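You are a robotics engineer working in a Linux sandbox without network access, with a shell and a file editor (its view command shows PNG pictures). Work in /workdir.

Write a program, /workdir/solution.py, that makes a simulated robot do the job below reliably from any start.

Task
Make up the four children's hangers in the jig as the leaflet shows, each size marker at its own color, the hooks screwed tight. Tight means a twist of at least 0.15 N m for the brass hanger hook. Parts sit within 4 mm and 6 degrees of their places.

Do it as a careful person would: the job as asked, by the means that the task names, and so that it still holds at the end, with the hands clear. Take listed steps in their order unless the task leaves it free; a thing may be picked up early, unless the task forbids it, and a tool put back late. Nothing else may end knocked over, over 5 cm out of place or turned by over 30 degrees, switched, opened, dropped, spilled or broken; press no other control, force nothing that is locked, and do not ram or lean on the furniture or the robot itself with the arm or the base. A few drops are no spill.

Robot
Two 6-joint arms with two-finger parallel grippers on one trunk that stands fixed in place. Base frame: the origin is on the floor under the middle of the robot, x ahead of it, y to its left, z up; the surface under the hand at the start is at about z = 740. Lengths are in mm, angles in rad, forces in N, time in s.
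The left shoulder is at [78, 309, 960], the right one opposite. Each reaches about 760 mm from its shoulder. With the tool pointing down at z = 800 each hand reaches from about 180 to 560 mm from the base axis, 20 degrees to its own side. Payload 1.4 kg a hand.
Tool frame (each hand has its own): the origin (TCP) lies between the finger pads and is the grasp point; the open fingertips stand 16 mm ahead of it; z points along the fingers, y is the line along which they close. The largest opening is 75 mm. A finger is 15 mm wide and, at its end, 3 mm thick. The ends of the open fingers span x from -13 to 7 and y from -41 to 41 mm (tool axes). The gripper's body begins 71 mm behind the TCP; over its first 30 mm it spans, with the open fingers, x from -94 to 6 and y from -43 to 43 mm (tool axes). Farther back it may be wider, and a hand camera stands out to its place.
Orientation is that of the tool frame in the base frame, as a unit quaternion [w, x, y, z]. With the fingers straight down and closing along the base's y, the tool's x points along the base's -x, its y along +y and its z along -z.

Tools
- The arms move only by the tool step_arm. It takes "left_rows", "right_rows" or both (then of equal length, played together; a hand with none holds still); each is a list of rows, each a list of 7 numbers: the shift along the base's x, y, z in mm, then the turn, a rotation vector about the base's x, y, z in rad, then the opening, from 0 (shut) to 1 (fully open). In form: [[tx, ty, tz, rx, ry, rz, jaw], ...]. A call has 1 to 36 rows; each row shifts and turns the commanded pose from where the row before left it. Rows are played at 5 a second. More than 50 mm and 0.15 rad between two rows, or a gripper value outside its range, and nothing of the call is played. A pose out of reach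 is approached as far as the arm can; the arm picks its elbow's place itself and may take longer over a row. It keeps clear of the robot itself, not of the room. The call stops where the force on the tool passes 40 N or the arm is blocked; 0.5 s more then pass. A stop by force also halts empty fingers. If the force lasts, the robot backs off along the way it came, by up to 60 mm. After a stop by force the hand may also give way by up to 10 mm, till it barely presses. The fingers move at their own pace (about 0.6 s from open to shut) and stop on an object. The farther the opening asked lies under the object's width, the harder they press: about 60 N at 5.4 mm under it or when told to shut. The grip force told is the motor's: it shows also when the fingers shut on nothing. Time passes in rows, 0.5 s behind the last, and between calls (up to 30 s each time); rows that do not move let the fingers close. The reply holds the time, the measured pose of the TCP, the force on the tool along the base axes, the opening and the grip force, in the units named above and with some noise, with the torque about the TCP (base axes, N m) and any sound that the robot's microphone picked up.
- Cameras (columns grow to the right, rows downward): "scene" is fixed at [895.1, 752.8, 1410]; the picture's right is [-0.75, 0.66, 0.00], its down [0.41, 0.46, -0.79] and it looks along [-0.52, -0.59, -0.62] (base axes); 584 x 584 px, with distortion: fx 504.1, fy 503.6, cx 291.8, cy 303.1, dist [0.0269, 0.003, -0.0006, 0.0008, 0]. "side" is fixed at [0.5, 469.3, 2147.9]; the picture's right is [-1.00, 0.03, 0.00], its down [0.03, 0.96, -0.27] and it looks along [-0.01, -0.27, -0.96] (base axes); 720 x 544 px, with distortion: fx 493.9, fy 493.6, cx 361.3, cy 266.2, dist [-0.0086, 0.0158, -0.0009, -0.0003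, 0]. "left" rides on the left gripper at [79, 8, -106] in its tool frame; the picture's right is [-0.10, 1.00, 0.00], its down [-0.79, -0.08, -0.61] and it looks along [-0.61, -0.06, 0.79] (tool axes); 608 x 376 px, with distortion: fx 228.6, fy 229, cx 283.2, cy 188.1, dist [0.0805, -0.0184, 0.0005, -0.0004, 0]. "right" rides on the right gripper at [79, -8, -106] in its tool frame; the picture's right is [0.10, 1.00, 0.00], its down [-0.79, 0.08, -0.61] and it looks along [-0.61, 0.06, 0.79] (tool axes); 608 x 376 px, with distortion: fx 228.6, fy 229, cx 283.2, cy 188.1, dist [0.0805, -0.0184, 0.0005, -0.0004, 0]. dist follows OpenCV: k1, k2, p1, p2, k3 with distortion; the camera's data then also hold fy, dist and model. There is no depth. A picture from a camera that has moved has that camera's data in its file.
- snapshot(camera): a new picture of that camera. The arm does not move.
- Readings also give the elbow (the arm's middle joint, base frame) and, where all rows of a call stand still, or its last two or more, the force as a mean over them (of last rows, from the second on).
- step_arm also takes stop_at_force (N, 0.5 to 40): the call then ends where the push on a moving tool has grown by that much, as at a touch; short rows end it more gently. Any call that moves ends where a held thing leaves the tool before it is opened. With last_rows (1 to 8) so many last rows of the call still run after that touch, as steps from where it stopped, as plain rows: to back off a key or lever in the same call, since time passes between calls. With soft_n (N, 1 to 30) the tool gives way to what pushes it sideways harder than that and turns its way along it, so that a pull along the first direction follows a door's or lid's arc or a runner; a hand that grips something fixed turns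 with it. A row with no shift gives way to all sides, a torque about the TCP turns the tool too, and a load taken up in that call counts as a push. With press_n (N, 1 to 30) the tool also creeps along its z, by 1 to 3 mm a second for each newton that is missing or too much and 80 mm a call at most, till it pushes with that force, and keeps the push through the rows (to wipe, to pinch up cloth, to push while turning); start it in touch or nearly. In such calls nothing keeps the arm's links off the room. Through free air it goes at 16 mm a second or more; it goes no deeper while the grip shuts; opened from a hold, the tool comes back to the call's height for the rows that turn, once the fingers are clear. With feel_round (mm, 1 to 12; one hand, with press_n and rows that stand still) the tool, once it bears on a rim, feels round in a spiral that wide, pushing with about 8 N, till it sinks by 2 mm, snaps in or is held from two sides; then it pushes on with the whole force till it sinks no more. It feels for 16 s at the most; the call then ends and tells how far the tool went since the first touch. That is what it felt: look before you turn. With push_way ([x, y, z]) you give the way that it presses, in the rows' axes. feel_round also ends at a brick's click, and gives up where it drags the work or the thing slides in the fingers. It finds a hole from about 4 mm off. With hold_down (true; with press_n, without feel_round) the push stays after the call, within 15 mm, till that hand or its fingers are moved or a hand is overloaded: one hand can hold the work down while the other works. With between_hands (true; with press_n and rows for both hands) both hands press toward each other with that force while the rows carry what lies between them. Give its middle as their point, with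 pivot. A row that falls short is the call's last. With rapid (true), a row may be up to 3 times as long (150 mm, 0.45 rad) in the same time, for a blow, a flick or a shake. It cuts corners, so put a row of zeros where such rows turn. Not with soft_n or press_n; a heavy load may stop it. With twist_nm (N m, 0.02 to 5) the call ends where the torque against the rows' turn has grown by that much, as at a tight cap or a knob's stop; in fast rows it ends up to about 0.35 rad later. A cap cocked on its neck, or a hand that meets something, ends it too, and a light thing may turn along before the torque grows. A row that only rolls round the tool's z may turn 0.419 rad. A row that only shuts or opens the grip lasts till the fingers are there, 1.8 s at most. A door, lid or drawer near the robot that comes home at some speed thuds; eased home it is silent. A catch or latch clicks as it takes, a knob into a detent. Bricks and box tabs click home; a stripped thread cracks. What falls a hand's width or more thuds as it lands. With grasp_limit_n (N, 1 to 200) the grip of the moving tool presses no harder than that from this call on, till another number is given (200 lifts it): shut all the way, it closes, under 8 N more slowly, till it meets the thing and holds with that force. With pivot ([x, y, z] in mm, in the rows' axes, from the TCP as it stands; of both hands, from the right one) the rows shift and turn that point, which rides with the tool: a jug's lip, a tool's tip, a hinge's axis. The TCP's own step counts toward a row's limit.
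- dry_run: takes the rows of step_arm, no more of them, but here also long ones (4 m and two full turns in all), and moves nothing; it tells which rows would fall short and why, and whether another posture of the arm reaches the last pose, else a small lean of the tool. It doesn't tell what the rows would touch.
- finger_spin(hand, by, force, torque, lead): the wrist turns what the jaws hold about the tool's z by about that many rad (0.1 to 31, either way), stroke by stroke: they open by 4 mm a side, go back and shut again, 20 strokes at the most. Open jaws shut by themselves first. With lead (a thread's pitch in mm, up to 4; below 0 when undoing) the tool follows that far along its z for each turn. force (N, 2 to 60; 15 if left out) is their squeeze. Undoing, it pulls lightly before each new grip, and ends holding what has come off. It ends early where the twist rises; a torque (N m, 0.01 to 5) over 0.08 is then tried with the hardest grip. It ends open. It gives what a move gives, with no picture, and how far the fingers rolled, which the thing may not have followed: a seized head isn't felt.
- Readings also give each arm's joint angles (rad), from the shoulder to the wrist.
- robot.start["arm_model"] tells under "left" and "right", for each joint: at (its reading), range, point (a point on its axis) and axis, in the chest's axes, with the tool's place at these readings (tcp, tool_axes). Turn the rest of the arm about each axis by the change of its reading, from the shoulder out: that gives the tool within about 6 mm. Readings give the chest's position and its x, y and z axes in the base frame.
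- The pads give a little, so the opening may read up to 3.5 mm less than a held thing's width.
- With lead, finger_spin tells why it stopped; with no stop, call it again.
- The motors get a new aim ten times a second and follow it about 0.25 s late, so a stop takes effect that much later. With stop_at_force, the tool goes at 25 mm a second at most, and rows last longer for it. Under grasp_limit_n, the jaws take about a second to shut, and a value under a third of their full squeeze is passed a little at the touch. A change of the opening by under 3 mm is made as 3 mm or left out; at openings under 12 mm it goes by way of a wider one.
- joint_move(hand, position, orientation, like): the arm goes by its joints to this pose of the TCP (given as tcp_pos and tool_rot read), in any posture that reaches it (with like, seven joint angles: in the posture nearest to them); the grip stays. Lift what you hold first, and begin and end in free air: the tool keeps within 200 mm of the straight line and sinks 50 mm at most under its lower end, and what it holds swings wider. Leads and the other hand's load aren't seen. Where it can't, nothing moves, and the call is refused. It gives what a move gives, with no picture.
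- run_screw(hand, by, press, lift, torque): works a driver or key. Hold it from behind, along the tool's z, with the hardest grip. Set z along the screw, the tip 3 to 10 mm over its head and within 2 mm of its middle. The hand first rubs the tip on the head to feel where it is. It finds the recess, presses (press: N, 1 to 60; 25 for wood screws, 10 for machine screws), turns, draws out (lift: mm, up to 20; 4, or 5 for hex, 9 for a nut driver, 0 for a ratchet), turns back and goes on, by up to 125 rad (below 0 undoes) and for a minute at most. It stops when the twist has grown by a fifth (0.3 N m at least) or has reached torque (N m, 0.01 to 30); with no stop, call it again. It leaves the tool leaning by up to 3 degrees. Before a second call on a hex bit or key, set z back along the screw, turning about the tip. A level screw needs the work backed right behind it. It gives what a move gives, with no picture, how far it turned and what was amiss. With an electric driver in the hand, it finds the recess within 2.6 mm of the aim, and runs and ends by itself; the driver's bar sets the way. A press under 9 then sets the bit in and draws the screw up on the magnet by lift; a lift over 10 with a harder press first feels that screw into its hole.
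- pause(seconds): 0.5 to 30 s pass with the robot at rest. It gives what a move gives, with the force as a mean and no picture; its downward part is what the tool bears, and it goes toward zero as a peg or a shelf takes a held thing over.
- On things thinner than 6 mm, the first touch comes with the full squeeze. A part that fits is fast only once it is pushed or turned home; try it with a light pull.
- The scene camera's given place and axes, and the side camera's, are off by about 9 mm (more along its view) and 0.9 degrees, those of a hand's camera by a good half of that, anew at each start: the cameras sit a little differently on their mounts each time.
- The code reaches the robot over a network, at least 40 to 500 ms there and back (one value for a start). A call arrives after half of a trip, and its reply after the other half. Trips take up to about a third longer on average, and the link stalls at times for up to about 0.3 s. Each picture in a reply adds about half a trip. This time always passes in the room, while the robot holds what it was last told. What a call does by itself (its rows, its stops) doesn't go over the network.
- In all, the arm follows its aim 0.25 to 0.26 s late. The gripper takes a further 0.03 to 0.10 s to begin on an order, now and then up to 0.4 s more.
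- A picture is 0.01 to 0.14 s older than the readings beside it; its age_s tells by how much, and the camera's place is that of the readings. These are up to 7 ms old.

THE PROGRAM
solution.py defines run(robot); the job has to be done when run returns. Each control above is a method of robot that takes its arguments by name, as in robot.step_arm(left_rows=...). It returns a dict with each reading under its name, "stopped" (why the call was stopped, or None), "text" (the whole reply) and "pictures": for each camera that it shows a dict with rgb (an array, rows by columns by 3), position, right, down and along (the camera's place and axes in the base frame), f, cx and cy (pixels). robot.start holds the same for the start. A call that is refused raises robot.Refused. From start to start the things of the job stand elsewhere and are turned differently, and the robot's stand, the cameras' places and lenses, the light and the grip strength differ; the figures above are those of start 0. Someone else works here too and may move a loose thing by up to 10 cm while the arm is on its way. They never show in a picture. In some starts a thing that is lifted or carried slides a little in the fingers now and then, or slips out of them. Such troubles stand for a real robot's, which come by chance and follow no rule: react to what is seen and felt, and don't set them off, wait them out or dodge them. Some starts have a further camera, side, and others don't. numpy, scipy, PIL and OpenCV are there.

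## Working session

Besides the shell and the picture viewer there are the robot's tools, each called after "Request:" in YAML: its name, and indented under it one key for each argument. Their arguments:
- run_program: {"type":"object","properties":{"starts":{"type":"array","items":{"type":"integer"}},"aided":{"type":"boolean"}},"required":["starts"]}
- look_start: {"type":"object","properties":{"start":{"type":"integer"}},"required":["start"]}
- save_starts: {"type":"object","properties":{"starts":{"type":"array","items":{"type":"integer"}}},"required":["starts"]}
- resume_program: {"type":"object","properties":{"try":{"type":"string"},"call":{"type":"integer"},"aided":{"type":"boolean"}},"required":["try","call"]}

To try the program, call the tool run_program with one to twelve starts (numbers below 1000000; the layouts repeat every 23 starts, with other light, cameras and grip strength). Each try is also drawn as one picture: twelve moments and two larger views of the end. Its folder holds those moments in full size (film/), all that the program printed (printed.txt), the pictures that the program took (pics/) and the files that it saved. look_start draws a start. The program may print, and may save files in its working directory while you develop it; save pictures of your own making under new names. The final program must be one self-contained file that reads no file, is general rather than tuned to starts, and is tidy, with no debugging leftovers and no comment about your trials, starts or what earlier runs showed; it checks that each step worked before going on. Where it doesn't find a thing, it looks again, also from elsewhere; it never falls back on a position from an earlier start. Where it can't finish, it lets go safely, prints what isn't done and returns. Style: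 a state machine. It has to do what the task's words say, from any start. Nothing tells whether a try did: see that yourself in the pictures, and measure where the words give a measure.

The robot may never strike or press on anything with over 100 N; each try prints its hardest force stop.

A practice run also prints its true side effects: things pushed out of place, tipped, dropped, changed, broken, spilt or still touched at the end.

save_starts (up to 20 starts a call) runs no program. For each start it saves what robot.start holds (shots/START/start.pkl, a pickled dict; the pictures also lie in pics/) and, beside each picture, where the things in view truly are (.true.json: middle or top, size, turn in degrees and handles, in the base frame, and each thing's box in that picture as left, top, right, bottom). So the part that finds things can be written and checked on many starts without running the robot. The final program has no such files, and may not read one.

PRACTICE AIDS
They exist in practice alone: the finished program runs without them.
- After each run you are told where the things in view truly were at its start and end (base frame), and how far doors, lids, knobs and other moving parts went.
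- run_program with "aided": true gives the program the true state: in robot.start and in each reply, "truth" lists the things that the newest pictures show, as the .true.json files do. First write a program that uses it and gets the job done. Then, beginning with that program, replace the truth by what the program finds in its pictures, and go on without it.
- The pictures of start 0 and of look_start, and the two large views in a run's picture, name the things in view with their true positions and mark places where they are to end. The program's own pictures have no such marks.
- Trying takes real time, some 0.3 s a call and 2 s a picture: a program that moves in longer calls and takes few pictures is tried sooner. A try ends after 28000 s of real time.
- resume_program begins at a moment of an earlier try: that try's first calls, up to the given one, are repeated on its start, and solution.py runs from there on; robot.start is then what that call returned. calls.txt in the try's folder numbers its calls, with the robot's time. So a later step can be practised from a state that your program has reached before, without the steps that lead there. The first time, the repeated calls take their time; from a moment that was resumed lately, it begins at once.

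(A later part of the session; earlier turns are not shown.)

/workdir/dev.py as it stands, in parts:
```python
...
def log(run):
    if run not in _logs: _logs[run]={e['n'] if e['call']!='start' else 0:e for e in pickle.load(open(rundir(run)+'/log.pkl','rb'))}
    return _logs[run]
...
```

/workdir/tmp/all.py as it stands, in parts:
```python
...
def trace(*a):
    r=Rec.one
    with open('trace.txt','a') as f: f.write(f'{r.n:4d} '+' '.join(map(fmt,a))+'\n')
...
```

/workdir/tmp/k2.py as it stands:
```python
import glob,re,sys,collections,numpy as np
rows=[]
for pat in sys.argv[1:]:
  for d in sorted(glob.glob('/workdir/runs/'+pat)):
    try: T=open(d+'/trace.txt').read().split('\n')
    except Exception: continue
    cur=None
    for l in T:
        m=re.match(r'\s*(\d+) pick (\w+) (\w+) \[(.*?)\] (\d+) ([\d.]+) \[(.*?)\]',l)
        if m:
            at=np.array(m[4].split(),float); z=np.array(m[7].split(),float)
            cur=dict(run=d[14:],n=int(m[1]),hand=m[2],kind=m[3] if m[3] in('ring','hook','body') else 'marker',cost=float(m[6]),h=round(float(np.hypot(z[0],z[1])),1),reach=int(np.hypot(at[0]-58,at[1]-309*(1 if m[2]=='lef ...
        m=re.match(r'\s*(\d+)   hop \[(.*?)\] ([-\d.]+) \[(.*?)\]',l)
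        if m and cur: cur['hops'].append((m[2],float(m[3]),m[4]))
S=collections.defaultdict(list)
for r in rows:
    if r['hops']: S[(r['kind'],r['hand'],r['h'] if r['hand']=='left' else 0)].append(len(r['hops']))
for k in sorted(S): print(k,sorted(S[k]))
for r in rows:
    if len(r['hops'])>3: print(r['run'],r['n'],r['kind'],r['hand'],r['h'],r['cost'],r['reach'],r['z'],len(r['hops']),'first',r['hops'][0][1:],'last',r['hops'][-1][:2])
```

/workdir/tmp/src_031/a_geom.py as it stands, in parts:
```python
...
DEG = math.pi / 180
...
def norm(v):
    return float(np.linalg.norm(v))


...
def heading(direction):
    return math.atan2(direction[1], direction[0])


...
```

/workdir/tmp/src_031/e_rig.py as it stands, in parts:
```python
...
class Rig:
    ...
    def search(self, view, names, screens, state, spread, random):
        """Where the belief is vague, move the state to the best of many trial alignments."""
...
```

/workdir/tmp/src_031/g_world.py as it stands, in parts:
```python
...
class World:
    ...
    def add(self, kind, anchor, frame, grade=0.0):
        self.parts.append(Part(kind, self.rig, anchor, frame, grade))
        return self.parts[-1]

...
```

Request:
run_program:
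  starts: [46,48,53,54,57,58,60,61,62,63,64,66]
  aided: true

```text
start 46: the program ran to its end; ended at 2967 s after 1432 calls; force stops 0; side effects: none; picture: runs/031_start46/film.png
truly, at the start (base frame, mm): hanger jig middle [508.0, 170.0, 771.0], turned -90.0 degrees; hanger body middle [519.0, 485.0, 795.0], turned 1.0 degrees; cedar ring middle [484.0, -132.0, 752.0], turned -72.0 degrees; pink size marker middle [499.0, -183.0, 756.0], turned -113.0 degrees; hanger body middle [520.0, 445.0, 795.0], turned 1.0 degrees; cedar ring middle [523.0, -62.0, 752.0], turned -166.0 degrees; yellow size marker middle [520.0, 7.0, 750.0], turned -175.0 degrees; hanger body middle [521.0, 405.0, 795.0], turned 1.0 degrees; cedar ring middle [442.0, -68.0, 752.0], turned 45.0 degrees; green size marker middle [548.0, -274.0, 756.0], turned 159.0 degrees; hanger body middle [521.0, 365.0, 795.0], turned 1.0 degrees; cedar ring middle [603.0, -285.0, 749.0], turned -7.0 degrees; blue size marker middle [380.0, -73.0, 748.0], turned 124.0 degrees; brass hanger hook middle [575.0, -41.0, 788.0], turned 7.0 degrees; brass hanger hook middle [583.0, -106.0, 788.0], turned 7.0 degrees; brass hanger hook middle [556.0, -176.0, 753.0], turned -174.0 degrees
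truly, at the end (base frame, mm): hanger jig middle [507.0, 169.0, 771.0], turned -90.0 degrees; hanger body middle [507.0, 269.0, 803.0], turned 0.0 degrees; cedar ring middle [507.0, 203.0, 822.0], turned -157.0 degrees; pink size marker middle [507.0, 269.0, 835.0], turned -43.0 degrees; hanger body middle [507.0, 202.0, 803.0], turned 0.0 degrees; cedar ring middle [506.0, 137.0, 822.0], turned 172.0 degrees; yellow size marker middle [507.0, 202.0, 835.0], turned -109.0 degrees; hanger body middle [507.0, 136.0, 803.0], turned 0.0 degrees; cedar ring middle [506.0, 71.0, 822.0], turned 61.0 degrees; green size marker middle [506.0, 137.0, 835.0], turned -100.0 degrees; hanger body middle [506.0, 70.0, 803.0], turned 0.0 degrees; cedar ring middle [507.0, 269.0, 822.0], turned 175.0 degrees; blue size marker middle [506.0, 71.0, 835.0], turned 80.0 degrees; brass hanger hook middle [507.0, 70.0, 883.0], turned -2.0 degrees; brass hanger hook middle [507.0, 136.0, 883.0], turned -2.0 degrees; brass hanger hook middle [506.0, 202.0, 883.0], turned 179.0 degrees
All four hangers are made up.

start 48: the program ran to its end; ended at 2968 s after 1500 calls; force stops 0; side effects: none; picture: runs/031_start48/film.png
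truly, at the start (base frame, mm): hanger jig middle [462.0, 193.0, 771.0], turned -9.0 degrees; hanger body middle [428.0, 462.0, 795.0], turned -3.0 degrees; cedar ring middle [344.0, -81.0, 752.0], turned 164.0 degrees; pink size marker middle [485.0, -191.0, 756.0], turned 101.0 degrees; hanger body middle [426.0, 422.0, 795.0], turned -3.0 degrees; cedar ring middle [499.0, -46.0, 749.0], turned 36.0 degrees; yellow size marker middle [475.0, -114.0, 756.0], turned 124.0 degrees; hanger body middle [423.0, 382.0, 795.0], turned -3.0 degrees; cedar ring middle [485.0, -270.0, 752.0], turned -78.0 degrees; green size marker middle [423.0, -267.0, 756.0], turned 64.0 degrees; hanger body middle [421.0, 342.0, 795.0], turned -3.0 degrees; cedar ring middle [329.0, -194.0, 749.0], turned -99.0 degrees; blue size marker middle [395.0, -160.0, 756.0], turned 44.0 degrees; brass hanger hook middle [557.0, -55.0, 750.0], turned 152.0 degrees; brass hanger hook middle [572.0, -140.0, 745.0], turned 168.0 degrees; brass hanger hook middle [518.0, -228.0, 788.0], turned 0.0 degrees
truly, at the end (base frame, mm): hanger jig middle [447.0, 186.0, 771.0], turned 5.0 degrees; hanger body middle [545.0, 197.0, 803.0], turned -85.0 degrees; cedar ring middle [545.0, 197.0, 823.0], turned 166.0 degrees; pink size marker middle [348.0, 176.0, 835.0], turned -16.0 degrees; hanger body middle [479.0, 189.0, 803.0], turned -85.0 degrees; cedar ring middle [479.0, 190.0, 822.0], turned 64.0 degrees; yellow size marker middle [414.0, 183.0, 835.0], turned 46.0 degrees; hanger body middle [414.0, 183.0, 803.0], turned -84.0 degrees; cedar ring middle [348.0, 177.0, 822.0], turned -97.0 degrees; green size marker middle [478.0, 189.0, 835.0], turned 99.0 degrees; hanger body middle [349.0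, 177.0, 803.0], turned -84.0 degrees; cedar ring middle [413.0, 184.0, 822.0], turned -111.0 degrees; blue size marker middle [545.0, 197.0, 835.0], turned -32.0 degrees; brass hanger hook middle [545.0, 198.0, 883.0], turned 93.0 degrees; brass hanger hook middle [479.0, 190.0, 883.0], turned 95.0 degrees; brass hanger hook middle [349.0, 177.0, 883.0], turned -88.0 degrees
All four hangers are made up.

start 53: the program ran to its end; ended at 3437 s after 1776 calls; force stops 1, the hardest at 40 N; side effects: none; picture: runs/031_start53/film.png
truly, at the start (base frame, mm): hanger jig middle [536.0, 284.0, 771.0], turned -122.0 degrees; hanger body middle [520.0, 623.0, 795.0], turned -7.0 degrees; cedar ring middle [379.0, -33.0, 749.0], turned -174.0 degrees; pink size marker middle [517.0, -92.0, 756.0], turned 44.0 degrees; hanger body middle [515.0, 583.0, 795.0], turned -7.0 degrees; cedar ring middle [428.0, 63.0, 752.0], turned -31.0 degrees; yellow size marker middle [506.0, 77.0, 756.0], turned 7.0 degrees; hanger body middle [511.0, 544.0, 795.0], turned -7.0 degrees; cedar ring middle [461.0, -69.0, 752.0], turned 12.0 degrees; green size marker middle [498.0, -144.0, 756.0], turned -90.0 degrees; hanger body middle [506.0, 504.0, 795.0], turned -7.0 degrees; cedar ring middle [389.0, -144.0, 751.0], turned 102.0 degrees; blue size marker middle [472.0, -17.0, 756.0], turned 169.0 degrees; brass hanger hook middle [740.0, -17.0, 745.0], turned -154.0 degrees; brass hanger hook middle [581.0, -24.0, 752.0], turned 89.0 degrees; brass hanger hook middle [571.0, -95.0, 753.0], turned -174.0 degrees
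truly, at the end (base frame, mm): hanger jig middle [532.0, 281.0, 771.0], turned -122.0 degrees; hanger body middle [585.0, 364.0, 803.0], turned -32.0 degrees; cedar ring middle [549.0, 308.0, 822.0], turned -122.0 degrees; pink size marker middle [584.0, 364.0, 835.0], turned -170.0 degrees; hanger body middle [550.0, 308.0, 803.0], turned -32.0 degrees; cedar ring middle [585.0, 364.0, 822.0], turned -5.0 degrees; yellow size marker middle [549.0, 308.0, 835.0], turned -56.0 degrees; hanger body middle [514.0, 252.0, 803.0], turned -32.0 degrees; cedar ring middle [479.0, 196.0, 822.0], turned 15.0 degrees; green size marker middle [515.0, 253.0, 835.0], turned -55.0 degrees; hanger body middle [479.0, 197.0, 803.0], turned -32.0 degrees; cedar ring middle [515.0, 253.0, 822.0], turned 138.0 degrees; blue size marker middle [479.0, 197.0, 835.0], turned -101.0 degrees; brass hanger hook middle [514.0, 253.0, 883.0], turned 146.0 degrees; brass hanger hook middle [585.0, 364.0, 883.0], turned 148.0 degrees; brass hanger hook middle [479.0, 197.0, 883.0], turned 153.0 degrees
Setback: the hook does not sit in the fingers as it should.
All four hangers are made up.

start 54: the program ran to its end; ended at 2684 s after 1537 calls; force stops 0; side effects: none; picture: runs/031_start54/film.png
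truly, at the start (base frame, mm): hanger jig middle [419.0, 209.0, 771.0], turned 10.0 degrees; hanger body middle [502.0, 524.0, 795.0], turned 5.0 degrees; cedar ring middle [336.0, -26.0, 752.0], turned 25.0 degrees; pink size marker middle [430.0, -106.0, 756.0], turned 64.0 degrees; hanger body middle [506.0, 484.0, 795.0], turned 5.0 degrees; cedar ring middle [366.0, -74.0, 752.0], turned 99.0 degrees; yellow size marker middle [415.0, 55.0, 750.0], turned -176.0 degrees; hanger body middle [509.0, 444.0, 795.0], turned 5.0 degrees; cedar ring middle [358.0, -129.0, 752.0], turned -177.0 degrees; green size marker middle [479.0, -248.0, 750.0], turned 16.0 degrees; hanger body middle [513.0, 404.0, 795.0], turned 5.0 degrees; cedar ring middle [395.0, -234.0, 752.0], turned 40.0 degrees; blue size marker middle [434.0, -64.0, 756.0], turned -81.0 degrees; brass hanger hook middle [627.0, 19.0, 745.0], turned 172.0 degrees; brass hanger hook middle [520.0, -33.0, 750.0], turned -63.0 degrees; brass hanger hook middle [481.0, -101.0, 753.0], turned 98.0 degrees
truly, at the end (base frame, mm): hanger jig middle [411.0, 206.0, 771.0], turned 9.0 degrees; hanger body middle [508.0, 222.0, 803.0], turned -81.0 degrees; cedar ring middle [508.0, 222.0, 822.0], turned 66.0 degrees; pink size marker middle [313.0, 189.0, 835.0], turned 32.0 degrees; hanger body middle [443.0, 212.0, 803.0], turned -81.0 degrees; cedar ring middle [442.0, 211.0, 822.0], turned 153.0 degrees; yellow size marker middle [377.0, 202.0, 835.0], turned 125.0 degrees; hanger body middle [378.0, 201.0, 803.0], turned -81.0 degrees; cedar ring middle [378.0, 200.0, 822.0], turned -34.0 degrees; green size marker middle [443.0, 212.0, 835.0], turned -8.0 degrees; hanger body middle [313.0, 190.0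, 803.0], turned -81.0 degrees; cedar ring middle [313.0, 190.0, 822.0], turned 51.0 degrees; blue size marker middle [508.0, 222.0, 835.0], turned -134.0 degrees; brass hanger hook middle [378.0, 201.0, 883.0], turned 99.0 degrees; brass hanger hook middle [508.0, 223.0, 883.0], turned 100.0 degrees; brass hanger hook middle [313.0, 190.0, 883.0], turned 96.0 degrees
All four hangers are made up.

start 57: the program ran to its end; ended at 3154 s after 1763 calls; force stops 0; side effects: none; picture: runs/031_start57/film.png
truly, at the start (base frame, mm): hanger jig middle [505.0, 204.0, 771.0], turned 180.0 degrees; hanger body middle [466.0, 444.0, 795.0], turned 3.0 degrees; cedar ring middle [412.0, -85.0, 752.0], turned -49.0 degrees; pink size marker middle [498.0, -228.0, 756.0], turned -90.0 degrees; hanger body middle [468.0, 404.0, 795.0], turned 3.0 degrees; cedar ring middle [471.0, -151.0, 752.0], turned 4.0 degrees; yellow size marker middle [524.0, -63.0, 756.0], turned -116.0 degrees; hanger body middle [470.0, 364.0, 795.0], turned 3.0 degrees; cedar ring middle [430.0, -228.0, 752.0], turned 90.0 degrees; green size marker middle [498.0, -294.0, 756.0], turned -90.0 degrees; hanger body middle [473.0, 324.0, 795.0], turned 3.0 degrees; cedar ring middle [419.0, -288.0, 752.0], turned 23.0 degrees; blue size marker middle [383.0, -143.0, 752.0], turned 29.0 degrees; brass hanger hook middle [595.0, -119.0, 752.0], turned 150.0 degrees; brass hanger hook middle [568.0, -162.0, 788.0], turned 0.0 degrees; brass hanger hook middle [556.0, -246.0, 753.0], turned -14.0 degrees
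truly, at the end (base frame, mm): hanger jig middle [497.0, 188.0, 771.0], turned -177.0 degrees; hanger body middle [596.0, 194.0, 803.0], turned -87.0 degrees; cedar ring middle [398.0, 183.0, 822.0], turned 0.0 degrees; pink size marker middle [596.0, 194.0, 835.0], turned -161.0 degrees; hanger body middle [530.0, 189.0, 803.0], turned -87.0 degrees; cedar ring middle [596.0, 193.0, 822.0], turned 9.0 degrees; yellow size marker middle [529.0, 189.0, 835.0], turned -137.0 degrees; hanger body middle [464.0, 185.0, 803.0], turned -87.0 degrees; cedar ring middle [465.0, 185.0, 823.0], turned 19.0 degrees; green size marker middle [464.0, 186.0, 835.0], turned 179.0 degrees; hanger body middle [398.0, 182.0, 803.0], turned -87.0 degrees; cedar ring middle [529.0, 189.0, 823.0], turned -38.0 degrees; blue size marker middle [398.0, 183.0, 835.0], turned -72.0 degrees; brass hanger hook middle [596.0, 194.0, 883.0], turned 92.0 degrees; brass hanger hook middle [398.0, 182.0, 883.0], turned -87.0 degrees; brass hanger hook middle [464.0, 184.0, 883.0], turned -85.0 degrees
Setback: the hanger cannot be reached.
All four hangers are made up.

start 58: the program ran to its end; ended at 2762 s after 1546 calls; force stops 0; side effects: none; picture: runs/031_start58/film.png
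truly, at the start (base frame, mm): hanger jig middle [404.0, 251.0, 771.0], turned 168.0 degrees; hanger body middle [428.0, 604.0, 795.0], turned 2.0 degrees; cedar ring middle [364.0, 93.0, 751.0], turned -29.0 degrees; pink size marker middle [502.0, -111.0, 756.0], turned -71.0 degrees; hanger body middle [430.0, 564.0, 795.0], turned 2.0 degrees; cedar ring middle [407.0, -32.0, 752.0], turned 87.0 degrees; yellow size marker middle [435.0, 83.0, 756.0], turned -60.0 degrees; hanger body middle [432.0, 524.0, 795.0], turned 2.0 degrees; cedar ring middle [355.0, -80.0, 752.0], turned -172.0 degrees; green size marker middle [460.0, -127.0, 756.0], turned -117.0 degrees; hanger body middle [433.0, 484.0, 795.0], turned 2.0 degrees; cedar ring middle [348.0, -158.0, 752.0], turned 102.0 degrees; blue size marker middle [469.0, -12.0, 756.0], turned 34.0 degrees; brass hanger hook middle [606.0, 90.0, 745.0], turned 23.0 degrees; brass hanger hook middle [585.0, 30.0, 749.0], turned -69.0 degrees; brass hanger hook middle [518.0, -78.0, 788.0], turned 0.0 degrees
truly, at the end (base frame, mm): hanger jig middle [404.0, 253.0, 771.0], turned 164.0 degrees; hanger body middle [309.0, 281.0, 803.0], turned 73.0 degrees; cedar ring middle [498.0, 226.0, 822.0], turned 43.0 degrees; pink size marker middle [499.0, 224.0, 835.0], turned -40.0 degrees; hanger body middle [373.0, 262.0, 803.0], turned 73.0 degrees; cedar ring middle [373.0, 262.0, 822.0], turned -140.0 degrees; yellow size marker middle [435.0, 243.0, 835.0], turned 18.0 degrees; hanger body middle [436.0, 244.0, 803.0], turned 74.0 degrees; cedar ring middle [435.0, 245.0, 822.0], turned -23.0 degrees; green size marker middle [373.0, 263.0, 835.0], turned -74.0 degrees; hanger body middle [499.0, 225.0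, 803.0], turned 74.0 degrees; cedar ring middle [310.0, 280.0, 822.0], turned -140.0 degrees; blue size marker middle [310.0, 281.0, 835.0], turned -110.0 degrees; brass hanger hook middle [436.0, 243.0, 883.0], turned -104.0 degrees; brass hanger hook middle [373.0, 262.0, 883.0], turned -107.0 degrees; brass hanger hook middle [499.0, 225.0, 883.0], turned -103.0 degrees
Setback: the hook slipped out of the fingers.
Setback: no free way for the left hand.
Setback: the hook slipped out of the fingers.
Setback: no free way for the right hand.
All four hangers are made up.

start 60: the program ran to its end; ended at 2501 s after 1427 calls; force stops 0; side effects: none; picture: runs/031_start60/film.png
truly, at the start (base frame, mm): hanger jig middle [458.0, 270.0, 771.0], turned -90.0 degrees; hanger body middle [413.0, 620.0, 795.0], turned 14.0 degrees; cedar ring middle [375.0, 81.0, 752.0], turned 103.0 degrees; pink size marker middle [448.0, -78.0, 756.0], turned -90.0 degrees; hanger body middle [423.0, 581.0, 795.0], turned 14.0 degrees; cedar ring middle [397.0, -74.0, 752.0], turned -47.0 degrees; yellow size marker middle [448.0, 54.0, 756.0], turned -90.0 degrees; hanger body middle [433.0, 543.0, 795.0], turned 14.0 degrees; cedar ring middle [329.0, -83.0, 749.0], turned 68.0 degrees; green size marker middle [498.0, -194.0, 748.0], turned 122.0 degrees; hanger body middle [442.0, 504.0, 795.0], turned 14.0 degrees; cedar ring middle [376.0, -15.0, 752.0], turned -107.0 degrees; blue size marker middle [427.0, 8.0, 756.0], turned 75.0 degrees; brass hanger hook middle [572.0, 117.0, 745.0], turned 82.0 degrees; brass hanger hook middle [537.0, -33.0, 753.0], turned -140.0 degrees; brass hanger hook middle [518.0, -78.0, 788.0], turned 0.0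 degrees
truly, at the end (base frame, mm): hanger jig middle [458.0, 270.0, 771.0], turned -90.0 degrees; hanger body middle [458.0, 369.0, 803.0], turned 0.0 degrees; cedar ring middle [457.0, 171.0, 822.0], turned 117.0 degrees; pink size marker middle [459.0, 370.0, 835.0], turned -1.0 degrees; hanger body middle [458.0, 303.0, 803.0], turned -1.0 degrees; cedar ring middle [457.0, 303.0, 823.0], turned 71.0 degrees; yellow size marker middle [457.0, 303.0, 835.0], turned -120.0 degrees; hanger body middle [458.0, 237.0, 803.0], turned 0.0 degrees; cedar ring middle [458.0, 237.0, 822.0], turned 139.0 degrees; green size marker middle [458.0, 237.0, 835.0], turned 114.0 degrees; hanger body middle [458.0, 171.0, 803.0], turned 0.0 degrees; cedar ring middle [458.0, 370.0, 822.0], turned -43.0 degrees; blue size marker middle [458.0, 171.0, 835.0], turned 100.0 degrees; brass hanger hook middle [458.0, 171.0, 883.0], turned 177.0 degrees; brass hanger hook middle [457.0, 304.0, 883.0], turned 176.0 degrees; brass hanger hook middle [458.0, 369.0, 883.0], turned 2.0 degrees
All four hangers are made up.

start 61: the program ran to its end; ended at 2656 s after 1380 calls; force stops 0; side effects: none; picture: runs/031_start61/film.png
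truly, at the start (base frame, mm): hanger jig middle [502.0, 230.0, 771.0], turned -31.0 degrees; hanger body middle [428.0, 545.0, 795.0], turned -1.0 degrees; cedar ring middle [346.0, 28.0, 752.0], turned -179.0 degrees; pink size marker middle [413.0, -107.0, 756.0], turned -7.0 degrees; hanger body middle [427.0, 505.0, 795.0], turned -1.0 degrees; cedar ring middle [390.0, -185.0, 752.0], turned 153.0 degrees; yellow size marker middle [428.0, -8.0, 756.0], turned -102.0 degrees; hanger body middle [427.0, 465.0, 795.0], turned -1.0 degrees; cedar ring middle [499.0, -142.0, 752.0], turned 9.0 degrees; green size marker middle [496.0, -226.0, 756.0], turned 174.0 degrees; hanger body middle [426.0, 425.0, 795.0], turned -1.0 degrees; cedar ring middle [330.0, -131.0, 749.0], turned -5.0 degrees; blue size marker middle [448.0, -62.0, 756.0], turned -90.0 degrees; brass hanger hook middle [633.0, -10.0, 745.0], turned 177.0 degrees; brass hanger hook middle [572.0, -62.0, 749.0], turned -141.0 degrees; brass hanger hook middle [561.0, -127.0, 749.0], turned -157.0 degrees
truly, at the end (base frame, mm): hanger jig middle [499.0, 225.0, 771.0], turned -32.0 degrees; hanger body middle [415.0, 278.0, 803.0], turned 58.0 degrees; cedar ring middle [582.0, 172.0, 822.0], turned -127.0 degrees; pink size marker middle [414.0, 278.0, 835.0], turned -16.0 degrees; hanger body middle [471.0, 243.0, 803.0], turned 58.0 degrees; cedar ring middle [471.0, 243.0, 822.0], turned -91.0 degrees; yellow size marker middle [470.0, 242.0, 835.0], turned -75.0 degrees; hanger body middle [526.0, 207.0, 803.0], turned 58.0 degrees; cedar ring middle [414.0, 277.0, 822.0], turned 52.0 degrees; green size marker middle [525.0, 207.0, 835.0], turned -16.0 degrees; hanger body middle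 [582.0, 172.0, 803.0], turned 58.0 degrees; cedar ring middle [525.0, 207.0, 822.0], turned 99.0 degrees; blue size marker middle [582.0, 172.0, 835.0], turned -146.0 degrees; brass hanger hook middle [526.0, 207.0, 883.0], turned -120.0 degrees; brass hanger hook middle [582.0, 172.0, 883.0], turned -121.0 degrees; brass hanger hook middle [470.0, 242.0, 883.0], turned -123.0 degrees
All four hangers are made up.

start 62: the program ran to its end; ended at 2790 s after 1553 calls; force stops 0; side effects: none; picture: runs/031_start62/film.png
truly, at the start (base frame, mm): hanger jig middle [451.0, 169.0, 771.0], turned -5.0 degrees; hanger body middle [528.0, 487.0, 795.0], turned 7.0 degrees; cedar ring middle [552.0, -73.0, 752.0], turned -120.0 degrees; pink size marker middle [489.0, -213.0, 756.0], turned -102.0 degrees; hanger body middle [533.0, 447.0, 795.0], turned 7.0 degrees; cedar ring middle [436.0, -134.0, 752.0], turned 78.0 degrees; yellow size marker middle [496.0, -73.0, 756.0], turned -171.0 degrees; hanger body middle [537.0, 407.0, 795.0], turned 7.0 degrees; cedar ring middle [422.0, -199.0, 752.0], turned 78.0 degrees; green size marker middle [476.0, -291.0, 756.0], turned 153.0 degrees; hanger body middle [542.0, 367.0, 795.0], turned 7.0 degrees; cedar ring middle [616.0, -341.0, 744.0], turned 147.0 degrees; blue size marker middle [523.0, -130.0, 756.0], turned -174.0 degrees; brass hanger hook middle [613.0, -128.0, 750.0], turned 103.0 degrees; brass hanger hook middle [592.0, -195.0, 753.0], turned 179.0 degrees; brass hanger hook middle [575.0, -249.0, 750.0], turned -137.0 degrees
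truly, at the end (base frame, mm): hanger jig middle [455.0, 175.0, 771.0], turned 1.0 degrees; hanger body middle [554.0, 176.0, 803.0], turned -89.0 degrees; cedar ring middle [423.0, 174.0, 822.0], turned -173.0 degrees; pink size marker middle [356.0, 173.0, 835.0], turned -158.0 degrees; hanger body middle [488.0, 175.0, 803.0], turned -88.0 degrees; cedar ring middle [356.0, 172.0, 822.0], turned -101.0 degrees; yellow size marker middle [422.0, 174.0, 835.0], turned -170.0 degrees; hanger body middle [423.0, 174.0, 803.0], turned -88.0 degrees; cedar ring middle [554.0, 176.0, 822.0], turned 33.0 degrees; green size marker middle [488.0, 175.0, 835.0], turned -152.0 degrees; hanger body middle [357.0, 173.0, 803.0], turned -88.0 degrees; cedar ring middle [488.0, 174.0, 822.0], turned 161.0 degrees; blue size marker middle [554.0, 177.0, 835.0], turned 71.0 degrees; brass hanger hook middle [357.0, 173.0, 883.0], turned 91.0 degrees; brass hanger hook middle [554.0, 177.0, 883.0], turned 92.0 degrees; brass hanger hook middle [488.0, 175.0, 883.0], turned -87.0 degrees
Setback: the ring is not where it was.
All four hangers are made up.

start 63: the program ran to its end; ended at 3926 s after 1862 calls; force stops 0; side effects: none; picture: runs/031_start63/film.png
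truly, at the start (base frame, mm): hanger jig middle [431.0, 217.0, 771.0], turned -144.0 degrees; hanger body middle [443.0, 563.0, 795.0], turned -8.0 degrees; cedar ring middle [336.0, -3.0, 752.0], turned 92.0 degrees; pink size marker middle [377.0, -144.0, 756.0], turned -152.0 degrees; hanger body middle [437.0, 523.0, 795.0], turned -8.0 degrees; cedar ring middle [514.0, -236.0, 749.0], turned 79.0 degrees; yellow size marker middle [432.0, 42.0, 756.0], turned 41.0 degrees; hanger body middle [431.0, 484.0, 795.0], turned -8.0 degrees; cedar ring middle [455.0, -238.0, 750.0], turned 9.0 degrees; green size marker middle [402.0, -191.0, 756.0], turned -91.0 degrees; hanger body middle [426.0, 444.0, 795.0], turned -8.0 degrees; cedar ring middle [371.0, -93.0, 752.0], turned -106.0 degrees; blue size marker middle [323.0, -107.0, 756.0], turned 12.0 degrees; brass hanger hook middle [500.0, 10.0, 751.0], turned 172.0 degrees; brass hanger hook middle [500.0, -83.0, 750.0], turned -41.0 degrees; brass hanger hook middle [473.0, -126.0, 788.0], turned -1.0 degrees
truly, at the end (base frame, mm): hanger jig middle [427.0, 215.0, 771.0], turned -145.0 degrees; hanger body middle [507.0, 272.0, 803.0], turned -55.0 degrees; cedar ring middle [507.0, 271.0, 822.0], turned 139.0 degrees; pink size marker middle [507.0, 272.0, 835.0], turned -112.0 degrees; hanger body middle [453.0, 234.0, 803.0], turned -55.0 degrees; cedar ring middle [345.0, 158.0, 822.0], turned 165.0 degrees; yellow size marker middle [454.0, 234.0, 835.0], turned 59.0 degrees; hanger body middle [400.0, 196.0, 803.0], turned -55.0 degrees; cedar ring middle [400.0, 197.0, 822.0], turned 179.0 degrees; green size marker middle [400.0, 195.0, 835.0], turned -117.0 degrees; hanger body middle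 [346.0, 158.0, 803.0], turned -55.0 degrees; cedar ring middle [454.0, 234.0, 822.0], turned -146.0 degrees; blue size marker middle [346.0, 158.0, 835.0], turned 87.0 degrees; brass hanger hook middle [507.0, 272.0, 883.0], turned 123.0 degrees; brass hanger hook middle [346.0, 158.0, 883.0], turned 123.0 degrees; brass hanger hook middle [453.0, 234.0, 883.0], turned 127.0 degrees
All four hangers are made up.

start 64: the program ran to its end; ended at 2635 s after 1362 calls; force stops 0; side effects: none; picture: runs/031_start64/film.png
truly, at the start (base frame, mm): hanger jig middle [453.0, 272.0, 771.0], turned 95.0 degrees; hanger body middle [447.0, 604.0, 795.0], turned -9.0 degrees; cedar ring middle [400.0, -159.0, 752.0], turned -177.0 degrees; pink size marker middle [410.0, -59.0, 756.0], turned 74.0 degrees; hanger body middle [441.0, 565.0, 795.0], turned -9.0 degrees; cedar ring middle [339.0, -20.0, 752.0], turned 94.0 degrees; yellow size marker middle [285.0, 68.0, 752.0], turned 11.0 degrees; hanger body middle [435.0, 525.0, 795.0], turned -9.0 degrees; cedar ring middle [344.0, -86.0, 752.0], turned 94.0 degrees; green size marker middle [469.0, -197.0, 750.0], turned -175.0 degrees; hanger body middle [428.0, 486.0, 795.0], turned -9.0 degrees; cedar ring middle [337.0, -150.0, 752.0], turned 161.0 degrees; blue size marker middle [407.0, -15.0, 756.0], turned -86.0 degrees; brass hanger hook middle [472.0, 56.0, 788.0], turned 4.0 degrees; brass hanger hook middle [477.0, -10.0, 788.0], turned 4.0 degrees; brass hanger hook middle [482.0, -75.0, 788.0], turned 4.0 degrees
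truly, at the end (base frame, mm): hanger jig middle [453.0, 272.0, 771.0], turned 95.0 degrees; hanger body middle [444.0, 371.0, 803.0], turned 5.0 degrees; cedar ring middle [449.0, 304.0, 823.0], turned -172.0 degrees; pink size marker middle [462.0, 173.0, 835.0], turned 152.0 degrees; hanger body middle [449.0, 305.0, 803.0], turned 5.0 degrees; cedar ring middle [461.0, 174.0, 822.0], turned 118.0 degrees; yellow size marker middle [456.0, 240.0, 835.0], turned 179.0 degrees; hanger body middle [456.0, 239.0, 803.0], turned 5.0 degrees; cedar ring middle [456.0, 240.0, 822.0], turned 142.0 degrees; green size marker middle [449.0, 305.0, 835.0], turned 129.0 degrees; hanger body middle [462.0, 173.0, 803.0], turned 5.0 degrees; cedar ring middle [443.0, 370.0, 822.0], turned 132.0 degrees; blue size marker middle [444.0, 370.0, 835.0], turned 20.0 degrees; brass hanger hook middle [463.0, 173.0, 883.0], turned 2.0 degrees; brass hanger hook middle [456.0, 239.0, 883.0], turned 14.0 degrees; brass hanger hook middle [444.0, 371.0, 883.0], turned 4.0 degrees
Setback: the ring is not where it was.
All four hangers are made up.

start 66: the program ran to its end; ended at 2981 s after 1509 calls; force stops 0; side effects: none; picture: runs/031_start66/film.png
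truly, at the start (base frame, mm): hanger jig middle [437.0, 157.0, 771.0], turned 177.0 degrees; hanger body middle [427.0, 509.0, 795.0], turned 24.0 degrees; cedar ring middle [559.0, -168.0, 750.0], turned -75.0 degrees; pink size marker middle [414.0, -118.0, 756.0], turned 68.0 degrees; hanger body middle [443.0, 473.0, 795.0], turned 24.0 degrees; cedar ring middle [436.0, -245.0, 749.0], turned 25.0 degrees; yellow size marker middle [421.0, 3.0, 756.0], turned -167.0 degrees; hanger body middle [460.0, 436.0, 795.0], turned 24.0 degrees; cedar ring middle [337.0, -123.0, 750.0], turned 148.0 degrees; green size marker middle [417.0, -179.0, 756.0], turned -11.0 degrees; hanger body middle [476.0, 400.0, 795.0], turned 24.0 degrees; cedar ring middle [330.0, -238.0, 749.0], turned -23.0 degrees; blue size marker middle [481.0, -74.0, 756.0], turned 97.0 degrees; brass hanger hook middle [551.0, 32.0, 750.0], turned 51.0 degrees; brass hanger hook middle [586.0, -42.0, 745.0], turned 19.0 degrees; brass hanger hook middle [502.0, -119.0, 753.0], turned 82.0 degrees
truly, at the end (base frame, mm): hanger jig middle [437.0, 159.0, 771.0], turned 179.0 degrees; hanger body middle [535.0, 158.0, 803.0], turned -91.0 degrees; cedar ring middle [337.0, 159.0, 822.0], turned -87.0 degrees; pink size marker middle [536.0, 157.0, 835.0], turned 69.0 degrees; hanger body middle [469.0, 158.0, 803.0], turned -91.0 degrees; cedar ring middle [404.0, 159.0, 822.0], turned -62.0 degrees; yellow size marker middle [469.0, 158.0, 835.0], turned -141.0 degrees; hanger body middle [404.0, 159.0, 803.0], turned -90.0 degrees; cedar ring middle [534.0, 157.0, 822.0], turned 137.0 degrees; green size marker middle [403.0, 159.0, 835.0], turned -17.0 degrees; hanger body middle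 [337.0, 160.0, 803.0], turned -90.0 degrees; cedar ring middle [470.0, 158.0, 822.0], turned -19.0 degrees; blue size marker middle [338.0, 160.0, 835.0], turned 59.0 degrees; brass hanger hook middle [469.0, 159.0, 883.0], turned 90.0 degrees; brass hanger hook middle [535.0, 158.0, 883.0], turned 89.0 degrees; brass hanger hook middle [404.0, 159.0, 883.0], turned 89.0 degrees
All four hangers are made up.
```

```bash
cd /workdir; ls runs/031_start64/pics | wc -l; python3 tmp/k2.py '031_*' | cut -c1-200; echo; grep -h "twist (" runs/031_start64/trace.txt | cut -c1-120; grep -B12 -A6 "stopped.*force" runs/031_start53/trace.txt | grep -v "STATE\|merits" | cut -c1-190 | head -30
```

```text
482
('hook', 'left', 0.1) [1, 1, 1, 1, 1, 1, 1, 1, 1, 1, 1, 3, 3, 4]
('hook', 'left', 0.3) [1]
('hook', 'right', 0) [1, 1, 1, 1, 1, 1, 1, 1, 1, 1, 1, 1, 1, 1, 1, 1, 1, 1, 1, 1, 1, 1, 1, 1, 2, 3, 3, 3, 3, 3, 3, 6, 8]
('marker', 'left', 0.0) [1, 1, 1, 1, 1, 1, 1, 1, 1, 1, 1, 1, 1, 1, 1, 1, 1, 1, 1, 1, 1, 1, 1, 1, 1, 1, 1, 1, 1, 1, 1, 1, 1, 2, 2, 2, 2, 3, 5, 5, 5, 7, 20]
('marker', 'left', 0.3) [1, 1, 1]
('marker', 'left', 0.4) [1, 1]
('ring', 'left', 0.0) [1, 1, 1, 1, 1, 1, 1, 1, 1, 1, 1, 1, 1, 1, 1, 1, 1, 1, 1, 1, 1, 1, 1, 1, 1, 1, 1, 1, 1, 1, 1, 1, 1, 1, 1, 1, 1, 1, 1, 1, 1, 1, 2, 5, 5]
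('ring', 'left', 0.3) [1, 1]
('ring', 'left', 0.4) [1]
031_start48 570 marker left 0.0 0.0 412 748.1 5 first (0.21, '-0.1 -0.2') last ('-1. -1.7', 22.77)
031_start53 789 hook right 0.4 2.9 590 751.6 8 first (2.25, ' 0.7 -1.7 -2.2') last ('0 0', 0.83)
031_start53 1023 hook right 0.4 5.0 541 747.7 6 first (0.81, '-1. 0.4 -0.8') last ('-1. 1.7', 2.43)
031_start54 517 marker left 0.0 0.0 524 756.1 7 first (0.34, '0.9 0.2') last (' 1. -1.7', 22.82)
031_start57 670 marker left 0.0 0.0 486 748.1 20 first (0.39, '-1.5 1. ') last (' 3.2 -1.9', 21.74)
031_start57 860 hook left 0.1 1.3 486 778.0 4 first (1.35, '-0.6 0.4 -1.3') last ('1. 1.7', 1.89)
031_start60 433 ring left 0.0 0.0 510 752.6 5 first (0.11, '-0.1 0.1') last ('-1. -1.7', 30.44)
031_start60 586 marker left 0.0 0.0 440 756.1 5 first (0.75, '-1.3 0.8') last ('-1. -1.7', 21.87)
031_start64 445 ring left 0.0 0.0 409 752.6 5 first (1.75, '-0.8 0. ') last ('-1. -1.7', 31.63)
031_start64 609 marker left 0.0 0.0 473 756.1 5 first (2.01, ' 0.1 -0.7') last ('-1. -1.7', 23.8)

 871    twist (0.00 -0.03 0.13 0.17 0.20 0.24 0.25 0.24 0.30 0.36) 0.06
1002    twist (0.00 0.09 0.22 0.34) 0.04
1166    twist (0.00 0.07 0.15 0.20 0.23 0.22 0.25 0.30) 0.05
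1327    twist (0.00 -0.05 0.16 0.21 0.21 0.28 0.28) 0.05
1643   hanger 3 0.74 moved [ 0.1 -0.9 -0.1] off [-1. -0.1 -0.2 -0.2 -0.4 -0.6]
1643   on stud hook 0.71 [-0. 0.1 -0.2]
1649   hanger 0 0.70 moved [ 3.1 -1.4 -1. ] off [-0.1 -0.3 0.2 0.1 0.2 0.1]
1655   hanger 1 0.69 moved [-0.1 0.2 0.5] off [-0.7 0.1 0.4 0.1 -0.2 0.1]
1661   hanger 2 0.65 moved [-0.3 0.1 0. ] off [-0.1 -0.1 0.2 0.1 -0.1 -0.1]
1667   hanger 3 0.74 moved [-0.1 0.1 0.1] off [-1.1 -0. -0. -0.2 -0.4 -0.5]
1673 seen jig ({jig:0.58 mat:0.90} {jig:0.55 rack:0.98 mat:0.78} {jig:0.41 rack:0.96 mat:0.94}) [-0. -0. 0. 0. 0. 0.]
1676 slide left [ 33. -29.2 58.6] {jig:0.54 mat:0.69} [ 0. 0. 0. 0. 0. -0.] [-42.7 83.1 0. 0. 0. -14.5]
1681   drag 1 [ 4.4 1. 0.4 0.2 -0.7 -0.4] [0. 0. 2. 0. 0. 0.] [-15.6 -1. 8.1] [ 0.3 -0.4 0.5] 24.00
1682   stopped left stopped in row 3 (left hand): the force on the tool passed its limit at 40 N (the readings are from after the stop); the commanded pose is now the measured one
1691 seen jig ({jig:0.56 rack:0.99 mat:0.79} {jig:0.56 mat:0.76} {jig:0.52 rack:0.95 mat:0.91}) [-0.5 -0.6 0. 0. 0. 0.9]
1697   hanger 0 0.69 moved [-0.5 0.1 0.7] off [-0.6 -0.4 0.9 0.2 -0.1 0.2]
1703   hanger 1 0.62 moved [ 0.1 -0.2 -0.2] off [-0.5 -0.1 0.2 0.1 -0.1 0.1]
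1709   hanger 2 0.59 moved [-0.2 0.2 -0.1] off [-0.3 0.1 0.1 0.2 -0.1 0.1]
1715   hanger 3 0.73 moved [ 0.7 -0.6 -0.2] off [-0.2 -0.4 -0.2 -0. -0.1 -0. ]
```

```bash
cd /workdir && grep "== hook\|twist (" runs/031_start64/trace.txt | cut -c1-100; awk '$1>=885 && $1<=1010' runs/031_start64/trace.txt | grep -v "STATE\|merits" | cut -c1-150 | sed -n '4,12p;18,40p'; cat > tmp/k9.py <<'E'
from dev import *
r='031_start64'
for n in range(992,1005):
    e=log(r)[n]
    if e['call']=='step_arm':
        w,x,y,z=e['left_tool_rot']; R=Rotation.from_quat([x,y,z,w]).as_matrix()
        print(n,len(e['kw']['left_rows']),round(sum(k[5] for k in e['kw']['left_rows'])/DEG,1),round(heading(-R[:,0])/DEG,1),e['left_moment'],e['left_ft_force'],e['left_opening'],(e['stopped'] or '')[:60])
E
python3 -c "exec(open('tmp/k9.py').read())"
```

```text
 733 == hook 0 1
 871    twist (0.00 -0.03 0.13 0.17 0.20 0.24 0.25 0.24 0.30 0.36) 0.06
 880 == hook 1 1
1002    twist (0.00 0.09 0.22 0.34) 0.04
1011 == hook 3 1
1037 == hook 3 2
1166    twist (0.00 0.07 0.15 0.20 0.23 0.22 0.25 0.30) 0.05
1175 == hook 2 1
1199 == hook 2 2
1327    twist (0.00 -0.05 0.16 0.21 0.21 0.28 0.28) 0.05
 899   load hook 3.00 ((0.79 [-0.1 -0. -0.1 -0.1 0.2 0.1]) (0.79 [-0.1 -0. -0.1 -0.1 0.2 0.3]) (0.77 [ 0.3 0. -0.5 -0.1 0.8 0.2])) 3
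 899   close 1 0.65 0.61
 904    feel 5.00 1.15 6.70
 904   hop [0 0] 1.15 [ 0.5 0.5 -1.1] [ 2.5 -1.6 6.7] skid 0.00
 907   lift test 11.72 8.25 13.22
 917   stroke 0 76 -164 0.03 [ 2.1 -0.3 1.3] [-1.1 3.1 -1. ]
 925   stroke 1 92 -179 0.05 [ 2.4 -0.1 1. ] [0.2 3.7 0.1]
 933   stroke 2 93 -181 0.02 [-1.1 -0.2 1.3] [-0.7 3.8 -1.5]
 940   stroke 3 92 -180 0.07 [3.7 0.1 3.9] [0. 3.3 0.3]
 982   stroke 9 93 -180 0.04 [ 1.5 -0.8 2.8] [-0.4 3.9 -1.3]
 988   stroke 10 92 -180 0.02 [-2.4 1.1 0.7] [-0.9 3.6 -0.9]
 996   stopped left stopped in row 10 (left hand): the torque grew by the amount asked; the commanded pose is now the measured one
1002    twist (0.00 0.09 0.22 0.34) 0.04
1002   stroke 11 93 -71 0.38 [-5. 0.2 0.7] [-2.7 1.6 0.2]
992 1 0.0 86.3 [0.03, -0.04, 0.0] [-1.8, -0.1, -0.4] 52.8 
993 2 -0.0 86.3 [0.05, -0.06, 0.0] [-0.7, -1.2, -1.3] 52.8 
994 2 0.0 86.3 [0.01, 0.0, -0.02] [-2.3, 0.1, -0.8] 52.8 
995 5 0.0 86.3 [0.0, 0.0, -0.01] [1.9, 0.3, 0.6] 3.0 
996 23 -180.5 20.5 [0.01, -0.04, -0.02] [1.3, 0.0, 0.7] 3.0 stopped in row 10 (left hand): the torque grew by the amount
997 1 -2.5 18.9 [0.0, 0.07, 0.19] [-0.1, -1.4, 0.6] 3.0 
998 2 0.0 19.0 [-0.02, -0.03, 0.13] [-1.1, -0.8, -0.4] 3.0 
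999 1 -2.5 17.3 [-0.03, -0.09, 0.3] [-4.3, 1.9, -1.4] 3.0 
1000 2 0.0 17.1 [0.0, 0.01, 0.26] [-1.1, 1.1, -0.5] 3.0 
1001 1 -2.5 15.1 [0.0, 0.03, 0.27] [1.5, -0.3, 1.3] 3.0 
1002 2 0.0 14.9 [0.05, -0.1, 0.38] [-5.0, 0.2, 0.7] 3.0 
1003 1 1.9 15.3 [-0.03, 0.01, 0.07] [-1.1, 1.1, -0.9] 3.0 
1004 3 0.0 15.1 [0.03, 0.02, 0.04] [-2.5, 0.1, 0.0] 26.1 
```

```bash
cd /workdir && awk '$1>=1720' runs/031_start53/trace.txt | grep "slide\|drag" | cut -c1-150 | head -9; for r in runs/031_*; do awk '$1>1000 && $2=="drag"' $r/trace.txt | python3 -c "
import sys,re,numpy as np
F=[np.linalg.norm(np.array(re.findall(r'\[(.*?)\]',l)[2].split(),float)) for l in sys.stdin]
print(round(max(F,default=0)),end=' ')"; done; echo; grep -A1 "SETBACK" runs/031_start58/trace.txt | grep SETB | cut -c1-150; awk '$1>1400' runs/031_start57/trace.txt | grep "hanger\|slide\|SETB\|straighten" | cut -c1-120 | tail -22
```

```text
1724 slide left [-33. -29.2 58.6] {jig:0.59 rack:0.97} [-0. 0. 0. 0. 0. -0.] [-41.6 79. 0. 0. 0. -14.1]
1730   drag 1 [ 4.3 1.7 0.9 0.5 -1.1 -0.1] [0. 0. 2. 0. 0. 0.] [-21.4 1.2 15.2] [ 0.4 -0.3 0.4] 24.00
1731   drag 2 [ 3.2 2. 0.7 0.2 -0.8 0.6] [ 1.9 0.8 2.4 0.2 -0.5 -0. ] [-6.7 -0.6 4.7] [ 0.2 -0. 0. ] 23.80
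1732   drag 3 [ 3.1 2.3 1.5 0.3 -0.4 1.2] [ 3.4 1.7 2.7 0.3 -0.9 0.2] [-19.1 -1.6 10.8] [ 0.6 -0.4 0.2] 23.80
1733   drag 4 [ 4.1 2.9 1.8 0.6 -0.6 1.6] [ 4.8 2.7 3.4 0.4 -1.1 0.8] [-20.9 -1.1 15.5] [ 0.7 -0.4 0.3] 24.00
1734   drag 5 [ 3.1 3.5 1.6 0.3 -0.6 1.3] [ 6.6 4. 4.2 0.7 -1.3 1.5] [-19.5 -0.1 12.3] [ 0.6 -0.4 -0. ] 23.80
1735   drag 6 [ 1.1 2.5 1.5 0.1 -0.3 1.2] [ 8. 5.6 4.9 0.8 -1.6 2.1] [-15. -2.2 7.1] [ 0.7 -0.3 -0.1] 23.80
1736   drag 7 [ 4.4 3.3 1.6 0.3 -0.8 0.7] [ 8.4 6.7 5.6 0.9 -1.8 2.6] [-19.7 -1.8 10.8] [ 0.7 -0.5 0. ] 24.00
1737   drag 8 [ 1.3 2.5 1.7 0.6 -0.8 0.5] [10.4 8.2 6.3 1. -2.1 2.9] [-14.4 -3.3 6.4] [ 0.7 -0.3 -0. ] 24.00
30 10 26 17 17 9 0 17 10 21 0 17 
 839 SETBACK the hook slipped out of the fingers (carry pick back_off follow send check_load)
 909 SETBACK no free way for the left hand (hand_over travel)
1096 SETBACK the hook slipped out of the fingers (carry set_down travel follow send check_load)
1135 SETBACK no free way for the right hand (look_round make_way park travel)
1547   hanger 1 0.71 moved [-0.3 -0.1 0.3] off [ 0. -0.6 0.8 0. -0. 0.1]
1553   hanger 2 0.72 moved [-0.8 -0.1 0.7] off [-0.5 -0.7 0.7 0.1 -0.1 0.2]
1559   hanger 3 0.74 moved [-0. 0.1 0.3] off [-0.4 -0.3 -0.2 -0.1 0. 0.6]
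1569 slide right [99. 29.2 58.6] {jig:0.64} [ 0. 0. 0. 0. 0. -0.] [-51.6 -9.9 0. 0. 0. -30. ]
1608   hanger 0 0.71 moved [-1.2 -0.4 0.6] off [ 0.5 -1.5 1.6 0.6 0.3 0.3]
1608 SETBACK the hanger cannot be reached ()
1620   hanger 0 0.76 moved [ 0.3 0.1 -0.2] off [ 0.4 -1.2 1.4 0.5 0.2 0.2]
1626   hanger 1 0.75 moved [ 0.2 -4.4 0.4] off [ 4.4 -0.6 1.1 0.1 1.9 0.1]
1626 straighten 1 [-83.1 0. 35. ] [ 0. -0.3 -1. ]
1652   hanger 1 0.73 moved [ 0.5 -2.7 0.9] off [2.8 0.3 0.9 0.1 1.2 0.1]
1660   hanger 1 0.72 moved [-0.1 0. 0.2] off [2.7 0.2 1.2 0.1 1. 0.1]
1660 straighten 1 [-83.1 0. 35. ] [ 0. -0.3 -0.9]
1683   hanger 1 0.72 moved [-0.2 -2.2 1. ] off [ 2.2 -0.3 1. 0.3 0.9 -0.3]
1689   hanger 1 0.72 moved [-0.1 -0.1 -0. ] off [ 2.2 -0.4 1. 0.2 0.8 -0.4]
1689 straighten 1 [-83.1 0. 35. ] [ 0. -0.3 -0.9]
1714   hanger 1 0.74 moved [-0. -1.4 0.6] off [ 1.4 -0.1 0.6 0.1 0.7 0.1]
1720   hanger 1 0.73 moved [-0.1 -0.1 0.1] off [ 1.5 -0.2 0.7 0.1 0.7 0.1]
1726   hanger 2 0.75 moved [ 0.9 -4.4 1.2] off [ 4. -0. 1.9 0. -0.1 0.7]
1726 straighten 2 [-96.1 0. 29.9] [ 0. -0.3 -0.9]
1749   hanger 2 0.76 moved [-0.7 -1.3 0.7] off [ 1.3 -0.7 0.7 0.3 0.6 -0.1]
1756   hanger 2 0.76 moved [ 0.2 0. -0.4] off [ 1.3 -0.5 0.4 0.2 0.5 -0.1]
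1762   hanger 3 0.79 moved [-0.7 -0.3 0.1] off [-0.2 -1. -0. 0.2 -0. 0.1]
```

```bash
cd /workdir && grep -l -i "crack" runs/*/trace.txt runs/*/printed.txt 2>/dev/null | head -3; grep -h "twist (" runs/0[23]*/trace.txt | python3 -c "
import sys,re,numpy as np
M=sorted(np.mean(np.array(re.search(r'\((.*?)\)',l)[1].split(),float)[-2:]) for l in sys.stdin); print(len(M),np.round(M[-8:],2))"; cat > tmp/k10.py <<'E'
import glob,re,numpy as np
for d in sorted(glob.glob('/workdir/runs/03*')):
    T=open(d+'/trace.txt').read().split('\n'); out=[]; on=False; seen=set()
    for l in T:
        if 'STATE put_jig_back' in l: on=True
        if not on: continue
        m=re.search(r'slide (\w+) \[\s*([-\d.]+) .*\[(.*?)\]$',l)
        if m: v=np.array(m[3].split(),float); out.append('| %s@%s %dmm %d:'%(m[1][0],m[2][:-1],np.hypot(*v[:2]),v[5])); seen=set()
        m=re.search(r'hanger (\d) ([\d.]+) moved \[(.*?)\] off \[(.*?)\]',l)
        if m and m[1] not in seen: seen.add(m[1]); out.append('%.1f'%np.linalg.norm(np.array(m[3].split(),float)[:2]))
        if 'straighten' in l: out.append('S')
    if out: print(d[14:],*out)
E
python3 tmp/k10.py; awk '$1>=1569 && $1<=1600' runs/031_start57/trace.txt | grep drag | cut -c1-130 | sed -n '1~2p'
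```

```text
203 [0.32 0.32 0.32 0.32 0.32 0.33 0.34 0.34]
030_start24 | r@-33 73mm 75: 0.1 0.1 0.1 0.1 | r@-33 73mm 75: 0.1 0.1 0.1 0.1 | r@-33 73mm 75: 0.1 0.0 0.1 0.1 | r@-33 73mm 75: 0.9 0.9 0.2 0.1
030_start28 | l@-33 44mm 37: 0.3 0.3 0.2 0.1
030_start29 | l@-33 74mm 0: 0.5 0.1 0.4 0.7
030_start32 | l@33 51mm -43: 0.3 0.4 0.1 0.1
030_start33 | l@33 13mm -44: 0.2 0.1 0.4 0.6 | r@33 9mm -33: 0.6 0.1 0.2 0.2
030_start34 | l@33 59mm -40: 1.3 0.7 S 0.7 | l@99 47mm -23: 0.7 1.2 S 0.2
030_start36 | l@33 42mm -61: 0.9 0.6 0.5 0.4
030_start39 | l@33 25mm -75: 0.3 0.4 0.6
031_start46 | l@33 101mm 0: 0.9 0.6 0.4 0.3
031_start48 | l@-99 62mm -48: 0.2 0.5 1.4 2.1
031_start53 | l@33 93mm -14: 0.5 0.2 0.3 0.9 | l@-33 89mm -14: 0.4 0.5 0.5 0.4
031_start54 | l@33 34mm 8: 1.3 0.7 0.5 0.6
031_start57 | l@33 57mm -40: 0.8 0.3 0.8 0.1 | r@99 52mm -30: 1.3 4.4 S S S 4.5 S 0.8
031_start58 | r@-33 35mm 50: 0.7 0.4 0.2 0.2
031_start61 | l@33 99mm 38: 0.7 0.3 0.4 0.3
031_start62 | l@-33 25mm -74: 0.3 0.1 1.7 0.5
031_start63 | l@-33 41mm 0: 1.2 0.7 2.4 2.0
031_start66 | l@-33 43mm -37: 0.4 0.5 0.5 0.4
1577   drag 1 [ 1.8 3.1 -1.5 -0. 0.4 -0.7] [0. 0. 2. 0. 0. 0.] [ 4.8 -3.4 1.9] [-0.1 0.2 1. ] 24.10
1579   drag 3 [ 5.9 2.3 -0.4 0.2 -0.8 -1.4] [ 2.9 2.8 1. 0.2 0.2 -0.8] [-7.9 -8.2 4.1] [ 0.2 -0.8 0.5] 23.90
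1581   drag 5 [ 7.8 0.3 0.1 0. -1.7 -1.4] [ 8.7 4.1 0.6 0.1 -0.8 -1.8] [-8.6 -9.6 3.3] [ 0.3 -0.9 0.4] 24.10
1583   drag 7 [ 8.7 -0.8 0.7 -0.6 -1.9 -1.7] [15.9 4.2 1. -0.1 -2.5 -3.1] [-7.2 -7.8 3.4] [ 0.1 -0.5 0.6] 24.10
1585   drag 9 [ 7.5 -2.1 0.5 -0.5 -1.3 -1.7] [23.6 3.3 1.6 -0.6 -4.1 -4.6] [-6.8 -4.9 3.1] [ 0.1 -0.5 0.6] 24.10
1587   drag 11 [ 6.5 -2. 0.5 -0.3 -0.8 -1.8] [30. 1.4 2.1 -0.9 -5.1 -6.2] [-8.5 -5.9 3.5] [ 0. -0.5 0.9] 24.10
1589   drag 13 [ 4.4 -2.4 0.8 0.2 -0.5 -1.5] [35.1 -0.8 2.5 -1. -5.8 -7.6] [-7.8 -2.5 2.6] [ 0.1 -0.1 1. ] 24.10
1591   drag 15 [ 1.6 -2.3 0.9 0.1 0.1 -0.6] [38.4 -2.9 3.2 -0.8 -6.1 -8.6] [-8.4 -1.8 1.8] [ 0. -0.1 1. ] 24.10
```

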